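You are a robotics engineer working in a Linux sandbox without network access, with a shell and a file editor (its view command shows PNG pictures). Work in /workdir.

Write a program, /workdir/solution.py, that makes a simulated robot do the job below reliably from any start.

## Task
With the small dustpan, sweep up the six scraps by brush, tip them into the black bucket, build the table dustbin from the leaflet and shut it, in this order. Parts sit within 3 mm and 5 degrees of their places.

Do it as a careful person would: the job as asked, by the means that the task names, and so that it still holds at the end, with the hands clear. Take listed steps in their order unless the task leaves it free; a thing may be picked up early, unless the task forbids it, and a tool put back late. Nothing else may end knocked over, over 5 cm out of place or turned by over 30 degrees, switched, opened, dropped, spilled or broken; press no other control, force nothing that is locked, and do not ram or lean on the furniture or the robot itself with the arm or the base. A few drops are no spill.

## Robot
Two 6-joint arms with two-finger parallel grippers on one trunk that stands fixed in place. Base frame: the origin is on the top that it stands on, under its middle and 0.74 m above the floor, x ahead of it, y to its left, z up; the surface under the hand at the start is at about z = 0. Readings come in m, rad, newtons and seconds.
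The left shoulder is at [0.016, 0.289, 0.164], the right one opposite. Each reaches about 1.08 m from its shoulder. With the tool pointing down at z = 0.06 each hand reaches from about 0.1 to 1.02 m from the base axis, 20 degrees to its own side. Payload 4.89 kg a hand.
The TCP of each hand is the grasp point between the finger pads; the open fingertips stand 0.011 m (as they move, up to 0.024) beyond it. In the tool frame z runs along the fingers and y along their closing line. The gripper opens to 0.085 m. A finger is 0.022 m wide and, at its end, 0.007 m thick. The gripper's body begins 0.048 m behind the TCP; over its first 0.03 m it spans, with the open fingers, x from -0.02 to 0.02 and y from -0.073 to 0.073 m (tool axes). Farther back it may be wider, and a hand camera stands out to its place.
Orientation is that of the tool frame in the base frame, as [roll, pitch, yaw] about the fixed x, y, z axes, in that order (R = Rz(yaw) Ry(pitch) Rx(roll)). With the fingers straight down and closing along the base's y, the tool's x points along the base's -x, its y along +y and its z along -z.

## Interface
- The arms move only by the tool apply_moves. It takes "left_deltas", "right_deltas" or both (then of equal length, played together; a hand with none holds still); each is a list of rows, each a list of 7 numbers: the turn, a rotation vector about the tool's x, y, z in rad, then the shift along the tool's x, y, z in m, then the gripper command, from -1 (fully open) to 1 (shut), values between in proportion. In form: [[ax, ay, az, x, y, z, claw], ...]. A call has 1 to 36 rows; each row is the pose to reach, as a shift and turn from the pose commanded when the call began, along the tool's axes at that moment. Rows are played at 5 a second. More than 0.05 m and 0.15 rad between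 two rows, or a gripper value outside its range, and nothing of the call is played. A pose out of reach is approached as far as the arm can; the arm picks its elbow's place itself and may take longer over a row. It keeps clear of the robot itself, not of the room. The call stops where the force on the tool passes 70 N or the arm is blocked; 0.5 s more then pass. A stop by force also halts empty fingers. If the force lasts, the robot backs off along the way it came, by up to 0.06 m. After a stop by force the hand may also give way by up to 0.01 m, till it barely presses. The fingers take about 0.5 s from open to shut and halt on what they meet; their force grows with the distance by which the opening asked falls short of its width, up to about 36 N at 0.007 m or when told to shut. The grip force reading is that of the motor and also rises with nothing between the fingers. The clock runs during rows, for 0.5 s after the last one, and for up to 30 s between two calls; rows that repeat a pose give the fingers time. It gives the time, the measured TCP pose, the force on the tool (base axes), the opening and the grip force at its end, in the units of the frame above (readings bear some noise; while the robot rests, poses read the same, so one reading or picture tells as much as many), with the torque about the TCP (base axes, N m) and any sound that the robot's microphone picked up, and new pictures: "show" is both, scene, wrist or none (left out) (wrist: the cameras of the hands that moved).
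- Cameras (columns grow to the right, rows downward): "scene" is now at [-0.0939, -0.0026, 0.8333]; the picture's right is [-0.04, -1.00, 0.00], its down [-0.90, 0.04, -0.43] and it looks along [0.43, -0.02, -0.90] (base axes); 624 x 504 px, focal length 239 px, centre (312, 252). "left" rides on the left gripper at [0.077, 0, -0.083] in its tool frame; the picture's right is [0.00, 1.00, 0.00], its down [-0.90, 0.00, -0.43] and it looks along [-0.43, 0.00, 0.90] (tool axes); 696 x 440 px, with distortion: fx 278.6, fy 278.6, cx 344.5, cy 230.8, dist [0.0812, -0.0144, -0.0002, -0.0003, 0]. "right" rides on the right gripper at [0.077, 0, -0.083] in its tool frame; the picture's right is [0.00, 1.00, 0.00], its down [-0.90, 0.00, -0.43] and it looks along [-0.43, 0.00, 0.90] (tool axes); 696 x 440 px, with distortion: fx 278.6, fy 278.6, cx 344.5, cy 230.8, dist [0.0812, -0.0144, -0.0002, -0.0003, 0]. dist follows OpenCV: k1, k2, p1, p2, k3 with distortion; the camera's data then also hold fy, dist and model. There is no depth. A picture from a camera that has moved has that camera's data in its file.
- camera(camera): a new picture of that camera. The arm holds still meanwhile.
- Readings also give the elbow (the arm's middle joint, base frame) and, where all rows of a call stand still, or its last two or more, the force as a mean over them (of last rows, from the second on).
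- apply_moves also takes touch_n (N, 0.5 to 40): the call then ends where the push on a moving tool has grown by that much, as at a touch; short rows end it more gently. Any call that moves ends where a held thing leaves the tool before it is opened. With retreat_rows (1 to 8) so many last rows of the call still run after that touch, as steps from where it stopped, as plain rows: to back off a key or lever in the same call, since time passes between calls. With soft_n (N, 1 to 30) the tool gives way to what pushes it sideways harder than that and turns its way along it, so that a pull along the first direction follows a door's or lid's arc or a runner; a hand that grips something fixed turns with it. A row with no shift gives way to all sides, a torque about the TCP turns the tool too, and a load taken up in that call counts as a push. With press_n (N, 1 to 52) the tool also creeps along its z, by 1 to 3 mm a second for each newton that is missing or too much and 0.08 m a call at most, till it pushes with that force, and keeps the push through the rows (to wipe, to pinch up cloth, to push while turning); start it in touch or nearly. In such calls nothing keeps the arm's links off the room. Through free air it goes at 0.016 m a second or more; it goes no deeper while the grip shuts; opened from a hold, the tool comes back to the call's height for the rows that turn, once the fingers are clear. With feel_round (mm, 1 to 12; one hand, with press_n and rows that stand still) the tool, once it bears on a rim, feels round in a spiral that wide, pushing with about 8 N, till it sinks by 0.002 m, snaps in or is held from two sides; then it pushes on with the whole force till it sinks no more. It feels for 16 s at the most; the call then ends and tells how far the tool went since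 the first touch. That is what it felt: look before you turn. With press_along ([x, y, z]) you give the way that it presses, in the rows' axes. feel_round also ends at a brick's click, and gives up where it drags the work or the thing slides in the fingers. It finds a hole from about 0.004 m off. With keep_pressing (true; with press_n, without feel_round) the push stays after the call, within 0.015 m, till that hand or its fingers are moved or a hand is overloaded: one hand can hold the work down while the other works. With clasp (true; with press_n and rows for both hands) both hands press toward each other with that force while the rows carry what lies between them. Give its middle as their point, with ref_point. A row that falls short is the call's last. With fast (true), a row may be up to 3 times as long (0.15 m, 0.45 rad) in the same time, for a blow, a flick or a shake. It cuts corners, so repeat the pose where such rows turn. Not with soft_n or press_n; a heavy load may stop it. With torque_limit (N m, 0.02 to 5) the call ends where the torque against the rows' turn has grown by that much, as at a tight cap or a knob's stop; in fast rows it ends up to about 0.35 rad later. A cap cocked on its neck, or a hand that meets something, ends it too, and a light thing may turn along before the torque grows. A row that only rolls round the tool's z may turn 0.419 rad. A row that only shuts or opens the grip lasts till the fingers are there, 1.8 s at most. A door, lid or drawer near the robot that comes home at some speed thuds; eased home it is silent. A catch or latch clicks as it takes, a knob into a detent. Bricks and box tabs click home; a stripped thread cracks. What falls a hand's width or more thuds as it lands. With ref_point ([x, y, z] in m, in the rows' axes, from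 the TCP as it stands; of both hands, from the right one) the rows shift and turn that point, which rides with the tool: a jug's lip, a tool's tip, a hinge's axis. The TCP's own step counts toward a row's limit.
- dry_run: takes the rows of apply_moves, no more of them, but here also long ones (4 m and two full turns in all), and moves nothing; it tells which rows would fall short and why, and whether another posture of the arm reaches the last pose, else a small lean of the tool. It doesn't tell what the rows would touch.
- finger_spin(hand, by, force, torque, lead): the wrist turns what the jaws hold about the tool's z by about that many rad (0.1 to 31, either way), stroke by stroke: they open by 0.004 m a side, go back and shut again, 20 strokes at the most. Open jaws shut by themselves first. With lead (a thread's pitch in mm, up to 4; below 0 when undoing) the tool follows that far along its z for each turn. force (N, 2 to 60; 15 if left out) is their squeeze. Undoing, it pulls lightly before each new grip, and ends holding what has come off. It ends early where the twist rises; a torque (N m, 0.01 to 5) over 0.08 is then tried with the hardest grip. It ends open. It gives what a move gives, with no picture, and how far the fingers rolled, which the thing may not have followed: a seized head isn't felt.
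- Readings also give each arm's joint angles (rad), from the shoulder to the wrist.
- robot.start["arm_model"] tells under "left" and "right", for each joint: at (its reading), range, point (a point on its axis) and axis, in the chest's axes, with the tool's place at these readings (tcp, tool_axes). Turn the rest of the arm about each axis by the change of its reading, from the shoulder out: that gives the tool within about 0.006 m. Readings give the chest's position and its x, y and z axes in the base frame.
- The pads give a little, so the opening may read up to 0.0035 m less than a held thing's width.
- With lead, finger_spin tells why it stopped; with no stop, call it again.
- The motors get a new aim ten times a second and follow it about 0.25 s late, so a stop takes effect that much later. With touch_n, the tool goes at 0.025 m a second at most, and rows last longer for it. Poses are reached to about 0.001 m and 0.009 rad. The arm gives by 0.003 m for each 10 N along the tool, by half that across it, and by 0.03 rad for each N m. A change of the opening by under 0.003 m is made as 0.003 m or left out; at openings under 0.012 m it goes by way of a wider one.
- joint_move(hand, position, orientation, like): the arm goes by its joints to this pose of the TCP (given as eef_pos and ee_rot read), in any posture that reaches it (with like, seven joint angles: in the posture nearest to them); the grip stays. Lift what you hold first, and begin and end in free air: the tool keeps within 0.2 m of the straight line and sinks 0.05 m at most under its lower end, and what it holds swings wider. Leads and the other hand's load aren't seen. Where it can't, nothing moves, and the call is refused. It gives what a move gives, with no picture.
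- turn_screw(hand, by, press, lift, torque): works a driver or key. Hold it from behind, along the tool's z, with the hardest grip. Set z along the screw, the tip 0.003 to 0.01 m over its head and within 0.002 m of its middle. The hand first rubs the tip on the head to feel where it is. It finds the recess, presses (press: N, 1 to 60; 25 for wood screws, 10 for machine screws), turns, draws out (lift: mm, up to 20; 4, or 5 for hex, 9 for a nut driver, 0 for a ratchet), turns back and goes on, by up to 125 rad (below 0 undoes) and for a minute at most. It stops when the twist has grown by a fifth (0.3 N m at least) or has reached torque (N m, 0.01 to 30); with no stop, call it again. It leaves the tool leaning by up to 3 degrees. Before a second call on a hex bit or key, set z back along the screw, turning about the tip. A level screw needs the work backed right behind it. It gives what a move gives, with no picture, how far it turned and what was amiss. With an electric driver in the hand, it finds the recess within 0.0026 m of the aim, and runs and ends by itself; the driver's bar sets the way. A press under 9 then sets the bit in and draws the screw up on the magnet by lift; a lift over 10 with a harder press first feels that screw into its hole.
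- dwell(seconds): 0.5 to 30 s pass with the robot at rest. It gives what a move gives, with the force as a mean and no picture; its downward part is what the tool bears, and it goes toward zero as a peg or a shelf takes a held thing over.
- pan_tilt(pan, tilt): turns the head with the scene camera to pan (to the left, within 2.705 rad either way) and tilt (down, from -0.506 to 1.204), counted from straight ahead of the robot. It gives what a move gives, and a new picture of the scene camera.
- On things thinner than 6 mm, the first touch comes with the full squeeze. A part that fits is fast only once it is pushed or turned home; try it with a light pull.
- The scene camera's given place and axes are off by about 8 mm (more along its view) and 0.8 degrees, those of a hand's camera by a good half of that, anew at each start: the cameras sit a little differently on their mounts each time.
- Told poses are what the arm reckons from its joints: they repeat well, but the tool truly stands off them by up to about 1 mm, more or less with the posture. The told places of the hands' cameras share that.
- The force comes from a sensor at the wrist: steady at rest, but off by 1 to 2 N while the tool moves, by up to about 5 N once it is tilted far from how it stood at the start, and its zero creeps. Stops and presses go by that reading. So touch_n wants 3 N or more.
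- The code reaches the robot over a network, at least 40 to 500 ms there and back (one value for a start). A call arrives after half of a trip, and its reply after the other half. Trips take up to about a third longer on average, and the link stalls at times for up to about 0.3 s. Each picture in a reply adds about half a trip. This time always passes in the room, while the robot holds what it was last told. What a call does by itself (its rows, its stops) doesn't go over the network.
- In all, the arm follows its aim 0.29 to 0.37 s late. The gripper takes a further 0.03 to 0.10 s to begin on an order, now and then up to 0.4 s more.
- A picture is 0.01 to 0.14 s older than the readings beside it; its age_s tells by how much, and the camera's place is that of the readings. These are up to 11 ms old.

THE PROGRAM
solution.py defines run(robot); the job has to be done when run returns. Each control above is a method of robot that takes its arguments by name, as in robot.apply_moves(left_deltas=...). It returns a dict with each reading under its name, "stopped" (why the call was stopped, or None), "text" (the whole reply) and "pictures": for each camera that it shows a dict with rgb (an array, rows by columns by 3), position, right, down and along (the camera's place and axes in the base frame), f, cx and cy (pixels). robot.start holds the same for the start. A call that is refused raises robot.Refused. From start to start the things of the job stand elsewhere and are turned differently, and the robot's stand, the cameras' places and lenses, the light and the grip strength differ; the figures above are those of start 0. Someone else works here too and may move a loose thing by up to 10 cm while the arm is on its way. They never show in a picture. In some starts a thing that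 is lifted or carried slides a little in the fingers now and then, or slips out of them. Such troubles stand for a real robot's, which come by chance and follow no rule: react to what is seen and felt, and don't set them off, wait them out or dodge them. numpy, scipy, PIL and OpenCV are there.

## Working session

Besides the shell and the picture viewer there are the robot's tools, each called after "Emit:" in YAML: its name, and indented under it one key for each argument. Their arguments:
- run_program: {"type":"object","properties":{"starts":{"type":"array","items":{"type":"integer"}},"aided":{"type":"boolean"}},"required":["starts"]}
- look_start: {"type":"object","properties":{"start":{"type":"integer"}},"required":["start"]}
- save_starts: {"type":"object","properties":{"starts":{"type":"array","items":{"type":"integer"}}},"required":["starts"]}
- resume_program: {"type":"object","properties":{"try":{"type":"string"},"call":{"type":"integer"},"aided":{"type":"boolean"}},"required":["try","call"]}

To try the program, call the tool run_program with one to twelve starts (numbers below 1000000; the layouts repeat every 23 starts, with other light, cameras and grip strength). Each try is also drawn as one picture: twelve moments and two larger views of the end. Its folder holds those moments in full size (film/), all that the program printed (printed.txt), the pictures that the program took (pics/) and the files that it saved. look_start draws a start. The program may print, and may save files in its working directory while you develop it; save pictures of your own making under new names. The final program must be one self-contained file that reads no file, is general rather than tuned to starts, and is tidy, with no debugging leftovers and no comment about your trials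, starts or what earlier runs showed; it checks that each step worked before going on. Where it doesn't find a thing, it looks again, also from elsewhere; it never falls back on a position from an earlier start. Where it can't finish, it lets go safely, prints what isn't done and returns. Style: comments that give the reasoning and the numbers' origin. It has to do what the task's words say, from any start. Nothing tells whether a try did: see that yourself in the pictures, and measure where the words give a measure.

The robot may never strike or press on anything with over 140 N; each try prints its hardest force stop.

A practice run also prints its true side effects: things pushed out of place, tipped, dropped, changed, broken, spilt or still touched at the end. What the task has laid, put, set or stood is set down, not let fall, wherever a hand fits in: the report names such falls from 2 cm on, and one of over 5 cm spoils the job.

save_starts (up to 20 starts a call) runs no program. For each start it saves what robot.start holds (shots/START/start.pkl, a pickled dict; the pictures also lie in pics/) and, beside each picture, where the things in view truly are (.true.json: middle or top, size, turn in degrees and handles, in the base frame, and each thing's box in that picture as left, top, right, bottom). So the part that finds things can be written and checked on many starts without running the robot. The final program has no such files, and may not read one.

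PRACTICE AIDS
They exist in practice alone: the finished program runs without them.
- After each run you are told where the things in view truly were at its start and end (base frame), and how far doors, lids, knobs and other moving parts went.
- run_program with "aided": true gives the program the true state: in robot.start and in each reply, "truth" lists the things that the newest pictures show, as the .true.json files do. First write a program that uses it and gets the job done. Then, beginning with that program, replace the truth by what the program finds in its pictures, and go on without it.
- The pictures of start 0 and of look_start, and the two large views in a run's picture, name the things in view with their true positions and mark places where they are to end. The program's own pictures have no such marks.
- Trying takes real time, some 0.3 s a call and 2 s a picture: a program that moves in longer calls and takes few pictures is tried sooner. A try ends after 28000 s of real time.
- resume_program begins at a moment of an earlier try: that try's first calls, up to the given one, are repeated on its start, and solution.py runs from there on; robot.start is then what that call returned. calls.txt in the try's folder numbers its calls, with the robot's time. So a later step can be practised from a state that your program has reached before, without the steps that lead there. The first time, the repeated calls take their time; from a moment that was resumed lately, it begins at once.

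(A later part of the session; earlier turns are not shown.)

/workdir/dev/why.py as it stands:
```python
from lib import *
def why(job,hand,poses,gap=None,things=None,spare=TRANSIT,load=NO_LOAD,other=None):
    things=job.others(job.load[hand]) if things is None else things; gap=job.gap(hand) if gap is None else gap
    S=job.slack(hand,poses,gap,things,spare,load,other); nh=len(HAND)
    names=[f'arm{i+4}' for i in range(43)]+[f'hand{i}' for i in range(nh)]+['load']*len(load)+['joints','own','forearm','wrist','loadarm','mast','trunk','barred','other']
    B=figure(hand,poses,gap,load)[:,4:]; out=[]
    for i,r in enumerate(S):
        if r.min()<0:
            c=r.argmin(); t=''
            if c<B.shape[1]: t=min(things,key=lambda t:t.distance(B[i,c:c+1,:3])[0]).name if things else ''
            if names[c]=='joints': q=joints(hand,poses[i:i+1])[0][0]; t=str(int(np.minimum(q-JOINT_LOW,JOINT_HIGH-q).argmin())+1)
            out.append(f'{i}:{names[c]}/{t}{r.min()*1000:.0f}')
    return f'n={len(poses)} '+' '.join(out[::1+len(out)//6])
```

```bash
cd /workdir; cat src/70_sweep.py; cat dev/x_log.py
```

```text
# ---------------------------------------------------------------------------------------
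# Sweeping. The pan stands on the table before the scraps. Strokes are given in the pan's
# frame, as rows of x, y and heading of the brush; heading 0 leads straight into the pan.
# ---------------------------------------------------------------------------------------

SCRAPS, SCRAP_RADIUS = 6, 0.009
BRISTLES = np.array([0.0385, 0.014])      # half their width and depth
MOUTH, DEEPEST = -0.03, 0.042             # where the brush runs straight from, and where it stops


def strokes_from(starts, headings):
    """Strokes that curve from these starts to the pan's mouth and then run straight in."""
    mouth, t = np.array([0, MOUTH]), np.linspace(0, 1, 40)[:, None, None]
    starts = np.minimum(starts, (np.inf, MOUTH - 0.015))
    handle = 0.4 * norm(mouth - starts)[:, None]
    second, third = starts + handle * np.column_stack([-np.sin(headings), np.cos(headings)]), mouth - handle * (0, 1)
    curve = (1 - t) ** 3 * starts + 3 * t * (1 - t) ** 2 * second + 3 * t * t * (1 - t) * third + t ** 3 * mouth
    places = np.concatenate([curve, np.linspace(mouth, (0, DEEPEST), 19)[1:, None] + 0 * starts])
    way = np.gradient(places, axis=0)
    return np.dstack([places, np.arctan2(-way[..., 0], way[..., 1])]).transpose(1, 0, 2)


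def bearing_of(scraps):
    """The heading that pushes scraps toward the pan's mouth."""
    return np.arctan2(scraps[:, 0], np.maximum(-scraps[:, 1], 0.02))


def strokes_for(scraps, turned=1.0, back=0.04, aside=0.0):
    """A stroke for each scrap, which begins so far behind it."""
    headings = bearing_of(scraps) * turned
    sine, cosine = np.sin(headings), np.cos(headings)
    return strokes_from(scraps + np.column_stack([back * sine + aside * cosine, aside * sine - back * cosine]), headings)


def brush_poses(pan, stroke):
    """The bristles skim the table, and rise with the 3 mm of the pan's ramp."""
    return np.array([pan @ flat(x, y, heading, np.interp(y, (-0.017, 0.005), (0.0005, 0.004))) for x, y, heading in stroke])


def beside_brush(spots, rows):
    """Where spots (stroke, spot, xy) lie across and along the brush, and those two directions."""
    side = np.column_stack([np.cos(rows[:, 2]), np.sin(rows[:, 2])])[:, None]
    ahead = side[..., ::-1] * (-1, 1)
    return dot(spots - rows[:, None, :2], side), dot(spots - rows[:, None, :2], ahead), side, ahead


def brushed(spots, strokes):
    """Where scraps (stroke, scrap, xy) end up, if they are discs that the brush and each other push."""
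    for rows in strokes.transpose(1, 0, 2):
        across, along, side, ahead = beside_brush(spots, rows)
        forward, sideways = BRISTLES[1] + SCRAP_RADIUS - along, BRISTLES[0] + SCRAP_RADIUS - np.abs(across)
        met = (forward > 0) & (along > -BRISTLES[1]) & (sideways > 0)
        glancing = sideways < 0.8 * SCRAP_RADIUS
        spots = spots + (met * ~glancing * forward)[..., None] * ahead + (met * glancing * sideways * np.sign(across))[..., None] * side
        between = spots[:, :, None] - spots[:, None]
        spots = spots + (between * (np.maximum(2 * SCRAP_RADIUS / (norm(between) + 1e-6) - 1, 0) / 2)[..., None]).sum(2)
    return spots


def work_left(spots):
    """About how many more strokes' worth each scrap is. One that is wider of the middle than
    0.046 m at the lip fouls the pan's wall, and one beside the pan is lost for this round."""
    x, y = np.abs(spots[..., 0]), spots[..., 1]
    wide = np.maximum(x - 0.025 - 0.6 * np.maximum(MOUTH - y, 0), 0)
    return np.where((y > 0.03) & (x < 0.046), 0, 1 + 30 * np.minimum(wide, 0.05) + 2 * ((y > -0.012) & (x > 0.046)))


def floor_of(pan, view):
    floor = apply(pan.pose, np.mgrid[-0.048:0.0485:MM, 0.024:0.094:MM, 0.005:0.006].T[0])
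    shown = ~hidden(floor.reshape(-1, 3), view.camera[:3, 3], [pan] + view.fingers).reshape(floor.shape[:2])
    return sample(view.tones, view.pixels(floor)), shown & view.inside(view.pixels(floor))


BLOT = 9


def blot_on(pan, view):
    tones, shown = floor_of(pan, view)
    return 0


class Sweeper(Handler):
    """Sweeps the scraps into the pan and tips them into the bucket."""

    def scraps(self):
        return [thing for thing in self.things if thing.name == "scrap"]

    def litter(self, views, middle, size, least):
        return Chart(views, middle, size, 0.002).litter(self.table, self.in_sight(*self.scraps()), least)

    def look_for_scraps(self, spot, count, pan=None):
        """Looks closely at the table round a spot, and notes the scraps that lie there now, and
        where the pan stands, which a stroke may have shoved."""
        views = self.look_at(spot, 0.27, count, (15, 30, 45))
        if not views:
            return
        if pan and not self.follow_up(pan, views, ON_TABLE, least=SURE):
            self.find(pan)
        found = [place for place in self.litter(views, spot[:2], 0.4, 0.6) if norm(place - spot) < 0.17]
        self.things = self.others(*[scrap for scrap in self.scraps() if norm(scrap.pose[:3, 3] - spot) < 0.17])
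        self.things += [Thing("scrap", SCRAP, shift(*place)) for place in found]

    def find_scraps(self, views):
        """Whatever looks like a scrap in pictures of the whole table gets a closer look."""
        self.things = self.others(*self.scraps())
        suspects = np.array(self.litter(views, self.table.pose[:2, 3], (0.78, 1.28), 0.55)).reshape(-1, 3)
        for _ in range(6):
            if len(suspects) and len(self.scraps()) < SCRAPS:
                spot = suspects[norm(suspects - suspects[0]) < 0.14].mean(0)
                self.look_for_scraps(spot, 3)
                suspects = suspects[norm(suspects - spot) > 0.14]

    def pan_places(self, heap):
        """Where the pan could stand for a heap of scraps: a cost, its pose, poses that the brush
        would pass through and the loose things that are in the way of either."""
        pan, brush = self.named("pan"), self.named("brush")
        things = self.others(pan, brush, *self.scraps())
        for heading, gap, aside in itertools.product(np.arange(0, 360, 15) * DEG, (0.035, 0.06), (0, -0.02, 0.02)):
            spots = apply(turn(z=-heading), heap)
            pose = turn(z=heading) @ shift((spots[:, 0].min() + spots[:, 0].max()) / 2 + aside, spots[:, 1].max() + gap)
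            spots, under = apply(inverse(pose), heap)[:, :2], apply(pose, PAN.skin)
            on_table = (np.abs(apply(inverse(self.table.pose), under)[:, :2]) < (0.39, 0.64)).all()
            if not on_table or distance_to([brush] + self.scraps(), under, 0.02).min() < 0.008 or from_feet(under).min() < 0.015:
                continue
            # Beside the robot's feet a scrap has to be taken with the end of the brush.
            keys = []
            for spot in spots:
                options = [brush_poses(pose, strokes_for(spot[None], aside=off)[0, :40:13]) for off in (0, -0.022, 0.022)]
                keys += [poses for poses in options if from_feet(carried(poses, BRUSH.skin[::3])).min() > 0.008][:1]
            if keys:
                cost = 0.5 * work_left(spots).sum() + np.abs(bearing_of(spots)).max() + 3 * (len(spots) - len(keys))
                keys = np.concatenate(keys + [brush_poses(pose, [(0, DEEPEST, 0)])])
                swept = np.concatenate([under, carried(keys, BRUSH.skin[::3]).reshape(-1, 3)])
                met = [thing for thing in things if distance_to([thing], swept, 0.02).min() < 0.008]
                if all(thing.loose for thing in met):
                    yield cost + sum(0.4 + 8 * thing.shape.radius for thing in met), pose, keys, met

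    def plan_sweep(self, heap):
        """The best of the pan's places at which the hands can work: its pose, the brush's tracks
        and the things to be cleared away. None, if there is none."""
        pan, brush = self.named("pan"), self.named("brush")
        least, best = np.inf, None
        for cost, pose, keys, met in sorted(self.pan_places(heap), key=lambda place: place[0]):
            tracks = [Track(np.array([shift(z=0.04) @ keys[0], *keys]) @ turn(z=flip), False, 0) for flip in FLIPS]
            for thing, use, moved in ((pan, [lowering(pose)], []), (brush, tracks, [(pan, pose)])):
                with self.supposing(moved, met + self.scraps()):
                    cost += self.effort(thing, use) if cost < least else 0
            if cost < least:
                least, best = cost, (pose, tracks, met)
        return best

    def tipping(self, bucket):
        """The tracks that tip the pan over a long wall of a bucket at this pose. The lip, 110 mm
        wide, stays 7 mm over the mouth of 112 by 92 mm, and a little short of its middle."""
        return [Track([bucket @ flat(0, 0, flip, 0.121 + height) @ shift(y=0.01) @ turn(x=angle * DEG) for angle, height in
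                       ((-8, 0.035), (0, 0.004), (15, 0), (30, 0), (45, 0), (60, 0), (72, 0))], False, 0) for flip in FLIPS]

    def ready_bucket(self):
        """Moves the bucket if the pan cannot be tipped into it where it stands."""
        pan, bucket = self.named("pan"), self.named("bucket")

        def effort(pose):
            with self.supposing([(bucket, pose)], self.scraps()):
                tracks = [track for track in self.tipping(pose)
                          if distance_to(self.others(pan, bucket), carried(np.array(track.poses), PAN.skin), 0.03).min() > 0.01]
                return self.effort(pan, tracks) if tracks else np.inf

        if effort(bucket.pose) > DETOUR + 1:
            places = sorted(((effort(pose), pose) for pose in self.free_places(bucket, near=np.array([0.35, 0.1, 0]), count=6)),
                            key=lambda place: place[0])
            if np.isinf(places[0][0]):
                raise NoWay("there is no place for the bucket at which the pan could be tipped")
            self.bring(bucket, [lowering(pose, cost=cost) for cost, pose in places[:8] if np.isfinite(cost)])

    def stroke(self, hand, flip):
        """Makes the stroke that promises to leave the least work. Returns whether there was one."""
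        pan, brush = self.named("pan"), self.load[hand]
        spots = apply(inverse(pan.pose), [scrap.pose[:3, 3] for scrap in self.scraps()])[:, :2]
        near = spots[(norm(spots) < 0.3) & (spots[:, 1] < 0.01)]
        if not len(near):
            return False
        count = 500
        strokes = strokes_for(near[RANDOM.integers(len(near), size=count)], *RANDOM.uniform((0, 0.032, -0.028), (1.8, 0.06, 0.028), (count, 3)).T)
        # The brush must come down beside the scraps, for it flicks away one that it lands on.
        across, along = beside_brush(spots[None], strokes[:, 0])[:2]
        strokes = strokes[outside(np.abs(across) - BRISTLES[0], np.abs(along) - BRISTLES[1]).min(1) > SCRAP_RADIUS + 0.007]
        # The scraps' places are known to some 3 mm, so each stroke is tried on several guesses.
        left = np.mean([work_left(brushed(spots + RANDOM.normal(0, 0.003, spots.shape) + 0 * strokes[:, :1, :2], strokes)).sum(1)
                        for _ in range(4)], 0)
        cost = left + 0.25 * np.abs(np.diff(strokes[..., 2])).sum(1)
        things, load = self.others(brush, *self.scraps()), self.load_points(hand)
        for i in [i for i in np.argsort(cost) if left[i] < work_left(spots).sum() - 0.3][:80]:
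            tools = brush_poses(pan.pose, strokes[i]) @ turn(z=flip) @ inverse(self.hold[hand])
            before = np.concatenate([[shift(z=0.035) @ tools[0]], tools[:40:3]])
            if (self.slack(hand, tools[::3], self.gap(hand), things, WORK).min() > 0
                    and distance_to(things, carried(before, load), 0.02).min() > 0.005 and from_feet(carried(before, load)).min() > 0.005):
                try:
                    self.travel(hand, before[0], then=tools[::8])
                except NoWay:
                    continue
                self.check_load(hand, self.look(hand))
                tools = brush_poses(pan.pose, strokes[i]) @ turn(z=flip) @ inverse(self.hold[hand])
                # Bristles that are a few mm too high wedge a scrap against the lip, so the table is felt for.
                self.glide(hand, shift(z=0.006) @ tools[0], 0.2)
                if self.feel(hand, shift(z=-0.005) @ tools[0], MM, 3):
                    tools = shift(z=self.pose(hand)[2, 3] + 0.0005 - tools[0][2, 3]) @ tools
                self.glide(hand, tools[0], 0.2)
                self.follow(hand, tools[1:], 0.2)
                # Backing off first frees the bristles, so that they lift no scrap.
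                self.glide(hand, pan.pose @ shift(0, -0.012, 0.002) @ inverse(pan.pose) @ tools[-1], 0.15)
                self.glide(hand, shift(z=0.06) @ self.pose(hand), 0.3)
                return True
        return False

    def brush_in(self, tracks, whim):
        """Strokes and looks in turn, for as long as that gets scraps into the pan."""
        pan, brush = self.named("pan"), self.named("brush")
        way = self.take(brush, tracks, whim)
        flip = math.pi * (way.track is tracks[1])
        for _ in range(10):
            self.look_for_scraps(apply(pan.pose, (0, -0.08, 0)), 2, pan)
            if not self.scraps() or not self.stroke(way.hand, flip):
                break
        self.stow(brush)

    def tip(self, whim):
        pan, bucket = self.named("pan"), self.named("bucket")
        way = self.take(pan, self.tipping(bucket.pose), whim)
        hand, poses = way.hand, np.array(way.track.poses)
        self.travel(hand, poses[0] @ inverse(self.hold[hand]), then=poses @ inverse(self.hold[hand]))
        view, before = self.look(hand), bucket.pose.copy()
        self.check_load(hand, view)
        if not self.follow_up(bucket, [view], ON_TABLE):
            self.lose(bucket)
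            raise Trouble("the bucket is not where it was")
        tools = bucket.pose @ inverse(before) @ poses @ inverse(self.hold[hand])
        # A shake along the pan's floor loosens what still clings.
        shake = shift(*0.008 * poses[-1][:3, 1]) @ tools[-1]
        for _ in range(3):
            self.follow(hand, lines(tools), 0.35)
            self.play(hand, [shake, tools[-1]] * 3 + [tools[-1]] * 2)
            self.follow(hand, lines(tools[::-1]), 0.7)
            view = self.look(hand)
            self.check_load(hand, view)
            if blot_on(pan, view) < BLOT:
                return
        raise Stuck("something stays in the pan")

    def set_up(self, _):
        """Clears the way to a heap of scraps and sets the pan before it. Returns the brush's tracks."""
        pan, brush = self.named("pan"), self.named("brush")
        self.catch_up()
        spots = np.array([scrap.pose[:3, 3] for scrap in self.scraps()])
        together = norm(spots[:, None] - spots) < 0.16
        plan = next(filter(None, map(self.plan_sweep, [spots[together[together.sum(1).argmax()]], *spots[:, None]])), None)
        if not plan:
            raise NoWay("there is no place from which to sweep the scraps up")
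        pose, tracks, blockers = plan
        self.reserved["sweeping"] = [pan.twin(pose)] + [brush.twin(key) for key in tracks[0].poses]
        for thing in blockers:
            self.put_aside(thing)
        self.bring(pan, [lowering(pose)])
        self.ready_bucket()
        return tracks

    def survey(self):
        self.find_scraps(super().survey())

    def sweep(self):
        if not self.scraps():
            self.find_scraps(self.scan())
        if not self.scraps():
            raise Stuck("no scraps are to be seen")
        for _ in range(5):
            tracks = self.persist(self.set_up)
            self.persist(functools.partial(self.brush_in, tracks))
            self.persist(self.tip)
            self.stow(self.named("pan"))
            del self.reserved["sweeping"]
            self.find_scraps(self.scan())
            if not self.scraps():
                return
        raise Stuck(f"{len(self.scraps())} scraps are still on the table")


# ---- development wrapper: logging, snapshots, resume ----
import time as _time, pickle as _pickle, os as _os, traceback as _tb, json as _json
_LOG=open('log.txt','w',buffering=1); _S=dict(calls=0,depth=0,t=0.0,truth={},t0=_time.time(),pics=0)
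def L(*a): print(f"[{_S['calls']:4d} {_S['t']:5.0f}]"+' '*_S['depth'],*a,file=_LOG)
_print=print
def print(*a,**k):
    if 'file' not in k: L('PRINT',*a)
    if 'file' in k or not str(a[0]).startswith('Trouble'): _print(*a,**k)
class _Proxy:
    def __init__(s,r): s.r=r; s.start=r.start; s.Refused=r.Refused
    def __getattr__(s,n):
        f=getattr(s.r,n)
        def g(**k):
            if _S['t']>_S.get('cap',1e9): _S['cap']=1e9; raise Stuck('TIME CAP')
            _S['calls']+=1; out=f(**k)
            if n=='dry_run':
                if 'would' in out['text']: L('DRY',out['text'][:230].replace('\n',' '))
                return out
            pass; _S['t']=out.get('t',_S['t']) or _S['t']
            if n=='camera':
                _S['pics']+=1
                _S['truth']=out.get('truth') or []
            if out.get('stopped') and 'as much as was asked' not in out['stopped']: L('STOPPED',out['stopped'][:200])
            _S['text']=out.get('text',''); _S['last']=k
            if out.get('heard'): L('HEARD',out['heard'])
            if 'press_n' in k: L('press',k['press_n'],*[f"{h} z{out[h+'_eef_pos'][2]:.4f} F{np.round(out[h+'_force'],0)}" for h in HANDS])
            return out
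        return g
_TN={'bin plinth':'plinth','bin shell':'shell','black bucket':'bucket','liner hoop':'hoop','lid collar':'collar','small dustpan':'pan','hand brush':'brush','small bag roll':'roll','charcoal pod':'pod','brush comb':'comb','brush hook':'hook','label clip':'label'}
def P(p): return f"({p[0,3]*1000:.1f} {p[1,3]*1000:.1f} {p[2,3]*1000:.1f} y{yaw_of(p)/DEG:.0f} t{tilt_of(p)/DEG:.1f})"
def _true(thing):
    c=[t for t in _S['truth'] if _TN.get(t['name'])==thing.name]
    if not c: return ''
    pts=np.concatenate([apply(t.pose,t.shape.skin) for t in (thing.group() if thing.name=='collar' else [thing])])
    t=min(c,key=lambda t:norm(np.array(t['centre'])-thing.middle()))
    return f" | true-mid {np.round((np.array(t['centre'])-thing.middle())*1000,0)} y{t['yaw']} t{t['tilt']}"
def _d(a):
    if isinstance(a,Thing): return a.name
    if isinstance(a,Way): return f"<{a.hand} w{a.grasp.width*1000:.0f} c{a.cost:.2f} at{np.round(a.grasp.pose[:3,3]*1000)} lean{lean_of(a.track.poses[-1]@a.grasp.pose)/DEG:.0f}>"
    if isinstance(a,Track): return 'to'+P(a.poses[-1])
    if isinstance(a,np.ndarray): return P(a) if a.shape==(4,4) else str(np.round(a,3)) if a.size<5 else ''
    if isinstance(a,(str,int,float,bool,np.bool_)): return str(round(a,3) if isinstance(a,float) else a)
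    return ''
def _wrap(cls,name,after=None,quiet=False):
    f=getattr(cls,name)
    def g(self,*a,**k):
        if not quiet: L(name,*filter(None,map(_d,a))); _S['depth']+=1
        try: r=f(self,*a,**k)
        except Exception as e:
            if not getattr(e,'logged',0): e.logged=1; L('RAISE',type(e).__name__,e,'in',name); 'short' in str(e) and L('TEXT',[l[:200] for l in _S['text'].split('\n') if 'row' in l or 'reach' in l],*[f"{h} {P(self.pose(h))} q{np.round(self.reading[h+'_joint angles'],2)}" for h in HANDS])
            raise
        finally:
            if not quiet: _S['depth']-=1
        if after: after(self,r,*a)
        return r
    setattr(cls,name,g)
_fit=fit; _last=[0,0]
def fit(*a,**k):
    r=_fit(*a,**k); _last[:]=r; _fits.append(r); return r
_locate=locate
def locate(t,c,o):
    r=_locate(t,c,o); L('locate',t.name,np.round(r,2),P(t.pose),_true(t)); return r
_fu=Watcher.follow_up
def _follow_up(self,t,views,doubt,frame=None,**k):
    b=t.pose.copy(); m=t.middle(); r=_fu(self,t,views,doubt,frame,**k)
    L(f"fu {t.name} pic{_S['pics']} {'' if r else 'NOT '}{_last[0]:.2f}/{_last[1]} d{np.round((t.middle()-m)*1000,1)} {apart(b,t.pose)[1]/DEG:.1f}deg",P(t.pose),_true(t)); return r
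Watcher.follow_up=_follow_up
for _n in 'survey find inspect lose scan'.split(): _wrap(Watcher,_n)
for _n in 'pick put bring put_aside put_back'.split(): _wrap(Handler,_n)
for _n in 'set_up brush_in tip'.split(): _wrap(Sweeper,_n)
for _n in 'seat press shut_lid'.split(): _wrap(Builder,_n)
_wrap(Sweeper,'stroke',lambda s,r,*a:L('stroke',r),True)
_LK=[]; _look=Watcher.look
def _look2(self,hand):
    things=[(t.name,t.pose.copy(),[self.things.index(r) for r in t.riders]) for t in self.things]
    v=_look(self,hand); _LK.append(dict(pic=_S['pics'],hand=hand,camera=v.camera,fingers=v.fingers[0].pose,gap=self.gap(hand),body=v.body,lens=v.lens,bend=v.bend,things=things,
        load=self.things.index(self.load[hand]) if self.load[hand] else None,truth=_S['truth'],sum=int(v.rgb.sum())))
    with open('looks.pkl','ab') as f: _pickle.dump(_LK.pop(),f)
    return v
Watcher.look=_look2
_FL=[]
def _floor(s,r,h,view):
    if s.load[h].name=='pan': _FL.append((_S['pics'],*floor_of(s.load[h],view))); _pickle.dump(_FL,open('floors.pkl','wb'))
_cl=Handler.check_load; _fits=[]
def _check_load(s,h,view):
    del _fits[:]; t=s.load[h]; g=s.gripped[h]
    try: _cl(s,h,view)
    finally:
        d=s.hold[h]@inverse(g); m=apply(g,t.shape.middle)
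        L(f"hold {t.name} pic{_S['pics']}",*[f'{a:.2f}/{b}' for a,b in _fits],'SLID' if s.gripped[h] is not g else '',f"d{np.round((apply(d,m)-m)*1000,1)} r{np.round(rotvec(d)/DEG,1)}",P(t.pose),_true(t))
    _floor(s,None,h,view)
Handler.check_load=_check_load
_wrap(Sweeper,'look_for_scraps',lambda s,r,*a:L('scraps pic',_S['pics'],[tuple(int(v) for v in np.round(apply(inverse(a[2].pose) if len(a)>2 else np.eye(4),x.pose[:3,3])[:2]*1000)) for x in s.scraps()]),True)
_wrap(Builder,'choose_site',lambda s,r,*a:L('site',P(r[0]),[t.name for t in r[1]]),True)
_wrap(Rig,'feel',lambda s,r,h,goal,*a:L('feel',h,r,'left',np.round(((goal-s.pose(h))@(s.hold[h] if s.load[h] else np.eye(4)))[:3,3]*1000,1),'F',np.round(s.reading[h+'_force'],0)),True)
_wrap(Rig,'grip',lambda s,r,h,gap:gap==0 and s.grasp is not None and L('grip',h,round(r*1000,1)),True)
_wrap(Mover,'travel',None,True)
_SH={'leaflet':LEAFLET,'table':TABLE,'lid':LID,'scrap':SCRAP}
def _snap(job,step):
    T=job.things; ix=lambda ts:[T.index(t) for t in ts]
    tw=lambda t:(t.name,t.pose)
    _pickle.dump(dict(step=step,calls=_S['calls'],pics=_S['pics'],things=[(t.name,t.pose,t.loose,ix(t.riders)) for t in T],mount=job.mount,mount_error=job.mount_error,claw=job.claw,
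        missing=ix(job.missing),inspected=ix(job.inspected),homes=[(T.index(t),p) for t,p in job.homes.items()],reserved={k:[tw(t) for t in v] for k,v in job.reserved.items() if isinstance(k,str)}),open(f'snap{step}.pkl','wb'))
def _restore(job,path):
    d=_pickle.load(open(path,'rb'))
    mk=lambda n,p:Thing(n,_SH[n] if n in _SH else KINDS[n].shape if n in KINDS else Shape([Prism(200,180,0,150)]),p)
    T=job.things=[mk(n,p) for n,p,_,_ in d['things']]
    for t,(_,_,loose,r) in zip(T,d['things']): t.loose=loose; t.riders=[T[i] for i in r]
    job.table=job.named('table'); job.mount,job.mount_error,job.claw=d['mount'],d['mount_error'],d['claw']
    job.missing=[T[i] for i in d['missing']]; job.inspected=[T[i] for i in d['inspected']]; job.homes={T[i]:p for i,p in d['homes']}
    job.reserved={k:[mk(*t) for t in v] for k,v in d['reserved'].items()}; _S['calls']=d['calls']; _S['pics']=d['pics']
    return d['step']
def run(robot):
    cfg=_json.load(open('/workdir/dev/cfg.json')); px=_Proxy(robot)
    if robot.start['t']>0: cfg=cfg.get('resume',cfg)
    _S['cap']=robot.start['t']+cfg.get('cap',2600)
    if robot.start['t']>0:
        px.start=dict(robot.start,pictures={h:dict(position=[0,0,0],right=[1,0,0],down=[0,1,0],along=[0,0,1]) for h in HANDS})
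    job=Builder(px); first=_restore(job,cfg['snap']) if cfg.get('snap') else 0
    if cfg.get('exp'):
        try: exec(open(cfg['exp']).read(),dict(globals(),job=job,cfg=cfg))
        except Exception: L(_tb.format_exc())
        if not cfg.get('go'): return
    try:
        for i,(what,step) in enumerate(steps_of(job).items()):
            if i<first or i in cfg.get('skip',[]): continue
            if i>cfg.get('last',99): break
            if i: _snap(job,i)
            L(f'==== {i} {what} (real {_time.time()-_S["t0"]:.0f}s)'); step()
    except (Trouble,Stuck) as e: print('Stopped:',e)
    except Exception: L(_tb.format_exc()); print('CRASH')
    job.stand_clear(); L(f'END real {_time.time()-_S["t0"]:.0f}s cpu {_time.process_time():.0f} rss {__import__("resource").getrusage(0).ru_maxrss//1000}')
```

```bash
cd /workdir; cat dev/fake.py; cat dev/all.sh; cat dev/ed.py; sed -n 1,95p src/54_search.py
```

```text
import os,sys,pickle,time,traceback,types
sys.path.insert(0,'/workdir/dev')
import lib
from lib import *
from sv import world
from why import why
class Refused(Exception): pass
class Robot:
    Refused=Refused
    def __init__(s,n):
        s.start=pickle.load(open(f'/workdir/shots/{n}/start.pkl','rb')); s.r={k:v for k,v in s.start.items() if k!='pictures'}; s.width={h:0 for h in HANDS}; s.calls=0; s.rows=0
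    def dry_run(s,**o): return dict(text='')
    def apply_moves(s,**o):
        s.calls+=1; r=dict(s.r,stopped=None,heard='snap' if o.get('press_n',0)>=10 else None)
        for h in HANDS:
            R=o.get(h+'_deltas')
            if not R: continue
            assert 1<=len(R)<=36; R=np.array(R); s.rows+=len(R)
            P=np.array([nudge(np.r_[x[3:6],x[:3]]) for x in R]); Q=np.concatenate([[np.eye(4)],P]); D=inverse(Q[:-1])@Q[1:]
            if norm(D[:,:3,3]).max()>0.05 or norm(rotvec(D)).max()>0.15: raise Refused('row too long')
            p=shift(*r[h+'_eef_pos']); p[:3,:3]=Rotation.from_euler('xyz',r[h+'_ee_rot']).as_matrix(); s.path=(h,p@Q); p=p@P[-1]
            r[h+'_eef_pos']=p[:3,3]; r[h+'_ee_rot']=Rotation.from_matrix(p[:3,:3]).as_euler('xyz'); r[h+'_finger_gap']=max((1-R[-1,6])/2*FULL_GAP,s.width[h])
        s.r=r; return r
class Job(Builder):
    def __init__(s,robot,n): super().__init__(robot); s.n=n; s.pics=0; s.picks=[]; s.true=np.array(pickle.load(open(f'/workdir/dev/cal/s{n}.pkl','rb'))); s.strokes=0
    def look(s,hand): s.pics+=1; return types.SimpleNamespace(fingers=[Thing('f',None,s.pose(hand))],camera=np.eye(4))
    def take_stock(s,chart):
        s.things=world(s.n); s.table=s.named('table'); s.named('collar').riders=[s.named('lid')]
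        if s.n==4: s.named('pan').put(flat(0.135,-0.635,165*DEG+math.pi)@shift(0,-0.0855))
    def follow_up(s,*a,**k): return True
    def inspect(s,t): s.look_at(t.middle(),0.17,3,(35,50)); s.inspected.append(t)
    def find(s,t): s.missing.remove(t)
    def litter(s,*a): return list(s.true)
    def pan_is_empty(s): return True
    def pick(s,t,w):
        s.robot.width[w.hand]=0; g=s.grip
        def grip(h,gap):
            if gap==0: s.robot.width[h]=w.grasp.width
            return g(h,gap)
        s.grip=grip
        try: super().pick(t,w)
        finally: del s.grip
        s.picks.append(f'{t.name}:{w.hand[0]}{round(lean_of(s.pose(w.hand))/DEG)}/{round(lean_of(w.track.poses[-1]@w.grasp.pose)/DEG)}')
    def stage(s,thing,tracks,starts,ends,*a):
        r=super().stage(thing,tracks,starts,ends,*a)
        if os.environ.get('DBG'): print('  stage',thing.name,thing.middle().round(2),{h:(len(starts[h]),len(ends[h])) for h in HANDS},'->',[(round(float(t.cost),1),t.poses[-1][:2,3].round(2).tolist()) for t in r])
        return r
    def blockers(s,thing,test):
        r=super().blockers(thing,test)
        if os.environ.get('DBG'): print('  blockers',thing.name,[t.name for t in r])
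        return r
    def let_go(s,h,g): s.robot.width[h]=0; super().let_go(h,g)
    def send(s,steps,**o):
        st=super().send(steps,**o); h,P=s.robot.path
        if len(steps)==1 and apart(P[0],P[-1])[0]>0.001:
            Q=lines(P,0.015); ts=[t for t in s.others(s.load[h]) if t.name!='scrap']; f=sys._getframe(1); fs=[]
            while f: fs.append(f.f_code.co_name); f=f.f_back
            if 'run_legs' in fs:
                S=s.slack(h,Q,s.gap(h),ts,0,s.load_points(h),s.balls(OTHER[h])[0])
                if S[:,:-9].min()<-0.006 or S[:,-9:].min()<-0.012: print('  HIT',h,fs[3:7],why(s,h,Q,s.gap(h),ts,0,s.load_points(h),s.balls(OTHER[h])[0])[:150])
        if s.load[h] and s.load[h].name=='brush' and len(s.true):
            B=P@s.hold[h]
            if B[:,2,3].max()<0.008 and apart(B[0],B[-1])[0]>0.02:
                B=lines(B,0.003); sg=np.sign((B[-1,:3,3]-B[0,:3,3])@B[len(B)//2,:3,1]); s.strokes+=1
                rows=np.array([(b[0,3],b[1,3],yaw_of(b)+(sg<0)*math.pi) for b in B])
                s.true=np.c_[brushed(s.true[None,:,:2],rows[None])[0],np.zeros(len(s.true))]
                L=apply(inverse(s.named('pan').pose),s.true); s.true=s.true[~((L[:,1]>0.01)&(np.abs(L[:,0])<0.055))]
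        return st
import os
_steps=lib.steps_of
def steps_of(job):
    S=list(_steps(job).items()); part=os.environ.get('PART','')
    return dict(S[:2] if part=='s' else S[:1]+[('x',lambda:setattr(job,'things',job.others(*job.scraps())))]+S[2:] if part=='b' else S)
lib.steps_of=steps_of
_p=print
lib.print=lambda t:_p(t.split(' Not done')[0])
lib.blot_on=lambda *a:0
lib.mount_error=lambda v:np.eye(4); lib.Chart=lambda *a:None
lib.fit=lambda t,*a,**k:(1-abs(tilt_of(t.pose))*(t.name=='lid'),100)
if __name__=='__main__':
  for n in map(int,sys.argv[1:]):
    t0=time.time(); r=Robot(n); J=[]; lib.Builder=lambda robot:(J.append(Job(robot,n)),J[0])[1]
    print(f'--- {n}',flush=True)
    try: lib.run(r)
    except Exception: traceback.print_exc(limit=-3,file=sys.stdout)
    j=J[0]; pickle.dump([(t.name,t.pose) for t in j.things],open(f'/workdir/dev/out/e{n}.pkl','wb')); p=j.named('plinth').pose
    print(f'{time.time()-t0:.0f}s calls {r.calls} rows {r.rows} pics {j.pics} strokes {j.strokes} site {p[0,3]:.2f} {p[1,3]:.2f} {yaw_of(p)/DEG:.0f}',*j.picks,flush=True)
#!/bin/bash
export OMP_NUM_THREADS=1 OPENBLAS_NUM_THREADS=1; cd /workdir/dev; mkdir -p out
echo ${@:-$(seq 0 22)} | tr ' ' '\n' | xargs -P2 -I{} sh -c 'timeout 500 python3 fake.py {} > out/{}.txt 2>&1'
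for n in ${@:-$(seq 0 22)}; do uniq out/$n.txt; done | cut -c1-420
def sub(f,a,b):
    import glob
    f=glob.glob('/workdir/src/%s*'%f)[0] if f.isdigit() else f
    s=open(f).read(); assert s.count(a)==1,(f,a,s.count(a)); open(f,'w').write(s.replace(a,b))
# ---------------------------------------------------------------------------------------
# Searching. Pictures from several places are laid over each other in a level plane: what
# really lies at that height coincides, and all else blurs.
# ---------------------------------------------------------------------------------------

class Chart:
    """A part of the table (middle, size and cell in m) as these views show it."""

    def __init__(self, views, middle, size, cell):
        counts = [fft.next_fast_len(math.ceil(length / cell)) for length in np.broadcast_to(size, 2)]
        axes = [centre + (np.arange(count) - count // 2) * cell for centre, count in zip(middle, counts)]
        self.views, self.cell = views, cell
        self.grid = np.stack(np.meshgrid(*axes, [0.0], indexing="ij"), -1)[:, :, 0].astype("f4")
        self.spectra = {}

    def layers(self, height, bare=False):
        """For each view: the view, its tones in the plane at this height, and where they count."""
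        for view in self.views:
            pixels = view.pixels(self.grid + height * UP)
            valid = view.inside(pixels) & (sample(view.bare if bare else view.free, pixels, cv2.INTER_NEAREST) > 0)
            if valid.any():
                yield view, sample(view.tones, pixels), valid

    def spectrum(self, height):
        """The Fourier transform of the edges at this height. An edge is a complex number with
        twice its angle, so that its two sides add up while clutter cancels."""
        if height not in self.spectra:
            total, count = np.zeros(self.grid.shape[:2], "c8"), 1.0
            for _, tones, valid in self.layers(height):
                gx, gy = (cv2.Sobel(tones, -1, *order, scale=1 / 8) for order in ((0, 1), (1, 0)))
                xx, xy, yy = dot(gx, gx), dot(gx, gy), dot(gy, gy)
                total += valid * (yy - xx - 2j * xy) / (xx + yy + (1.3 * FAINT_EDGE) ** 2)
                count = count + valid
            self.spectra[height] = fft.fft2(ndimage.gaussian_filter(total / count, 0.7).astype("c8"))
        return self.spectra[height]

    def places(self, shape, rest, yaws, count):
        """The likeliest places, as (score, pose), of a shape that lies in this rest."""
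        thing = Thing("", shape, rest)
        points, tangents = apply(rest, shape.points), shape.tangents @ rest[:3, :3].T
        eyes = [(x * shape.radius, y * shape.radius, 0.45) for x, y in ((-1.5, 0), (1.5, 0), (0, -1.5), (0, 1.5))]
        weight = sum(1.0 - hidden(points, np.array(eye), [thing]) for eye in eyes)
        weight *= (np.abs(tangents[:, 2]) < 0.3) & (np.abs(shape.normals @ rest[2, :3]) < 0.08)
        level = np.rint(points[:, 2] / (2 * self.cell)).astype(int)
        levels = sorted(set(level), key=lambda k: -weight[level == k].sum())[:3]
        weight /= weight[np.isin(level, levels)].sum()
        best, best_yaw = np.full(self.grid.shape[:2], -1.0, "f4"), np.zeros(self.grid.shape[:2])
        for yaw in yaws:
            cells = np.rint(apply(turn(z=yaw), points)[:, :2] / self.cell).astype(int) % best.shape
            edge = weight * np.exp(2j * (np.arctan2(tangents[:, 1], tangents[:, 0]) + yaw))
            product = 0
            for k in levels:
                stamp = np.zeros(best.shape, "c8")
                np.add.at(stamp, tuple(cells[level == k].T), edge[level == k])
                height = round(np.average(points[level == k, 2], weights=weight[level == k] + 1e-9), 3)
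                product = product + self.spectrum(height) * fft.fft2(stamp).conj()
            score = fft.ifft2(product).real
            best_yaw[score > best] = yaw
            best = np.maximum(best, score)
        return [(best[cell], flat(*self.grid[cell][:2], best_yaw[cell]) @ rest)
                for cell in peaks(best, min(shape.radius / 2, 0.03) / self.cell)[:count]]

    def spots(self, tint, count):
        """Where patches of this tint lie, the clearest first. Glare pales a colour but keeps
        its hue, so only the direction away from grey is judged."""
        total, seen = np.zeros(self.grid.shape[:2], "f4"), 1.0
        hue = (np.array(tint) - GREY) / norm(np.array(tint) - GREY)
        for view, tones, valid in self.layers(0.02, bare=True):
            colour = tones[..., 1:] - view.table_tint - GREY
            along, off = colour @ hue, colour @ [hue[1], -hue[0]]
            total += valid * np.clip(along / norm(np.array(tint) - GREY) * 4 - 2, 0, 1) * (np.abs(off) < 0.2 * along)
            seen = seen + valid
        score = ndimage.gaussian_filter(total / seen, 0.006 / self.cell)
        return [self.grid[cell] for cell in peaks(score, 0.02 / self.cell)[:count] if score[cell] > 0.08]

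    def oddness(self, things, height, where):
        """How much each cell differs in tint or grain from the surface round it (0 to 1; shade
        changes neither). Only cells in "where" count."""
        points, scores = self.grid[::2, ::2].reshape(-1, 3), [np.full(where.shape, np.nan)]

        def mean(values, weight, sigma):
            weight = weight.astype("f4")[..., None]
            total = cv2.GaussianBlur(np.dstack([values * weight, weight]), (0, 0), sigma / self.cell)
            return total[..., :-1] / (total[..., -1:] + 1e-6)

        for view, tones, valid in self.layers(height, bare=True):
            shown = (valid & where)[::2, ::2].ravel()
            shown[shown] = ~hidden(points[shown] + (height - 0.002) * UP, view.camera[:3, 3], things)
            shown = cv2.erode(shown.reshape(where[::2, ::2].shape).astype("u1"), np.ones((3, 3)))
            valid = cv2.resize(shown, where.shape[::-1], interpolation=cv2.INTER_NEAREST) > 0
            plain = valid
            for _ in range(3):
                stain = norm(mean(tones[..., 1:] - mean(tones[..., 1:], plain, 0.018), valid, 0.002))
                plain = valid * np.where(stain < 0.04, 1, 0.01)
            grain = np.abs(mean(tones[..., :1] - mean(tones[..., :1], valid, 0.004), valid, 0.001))[..., 0]
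```

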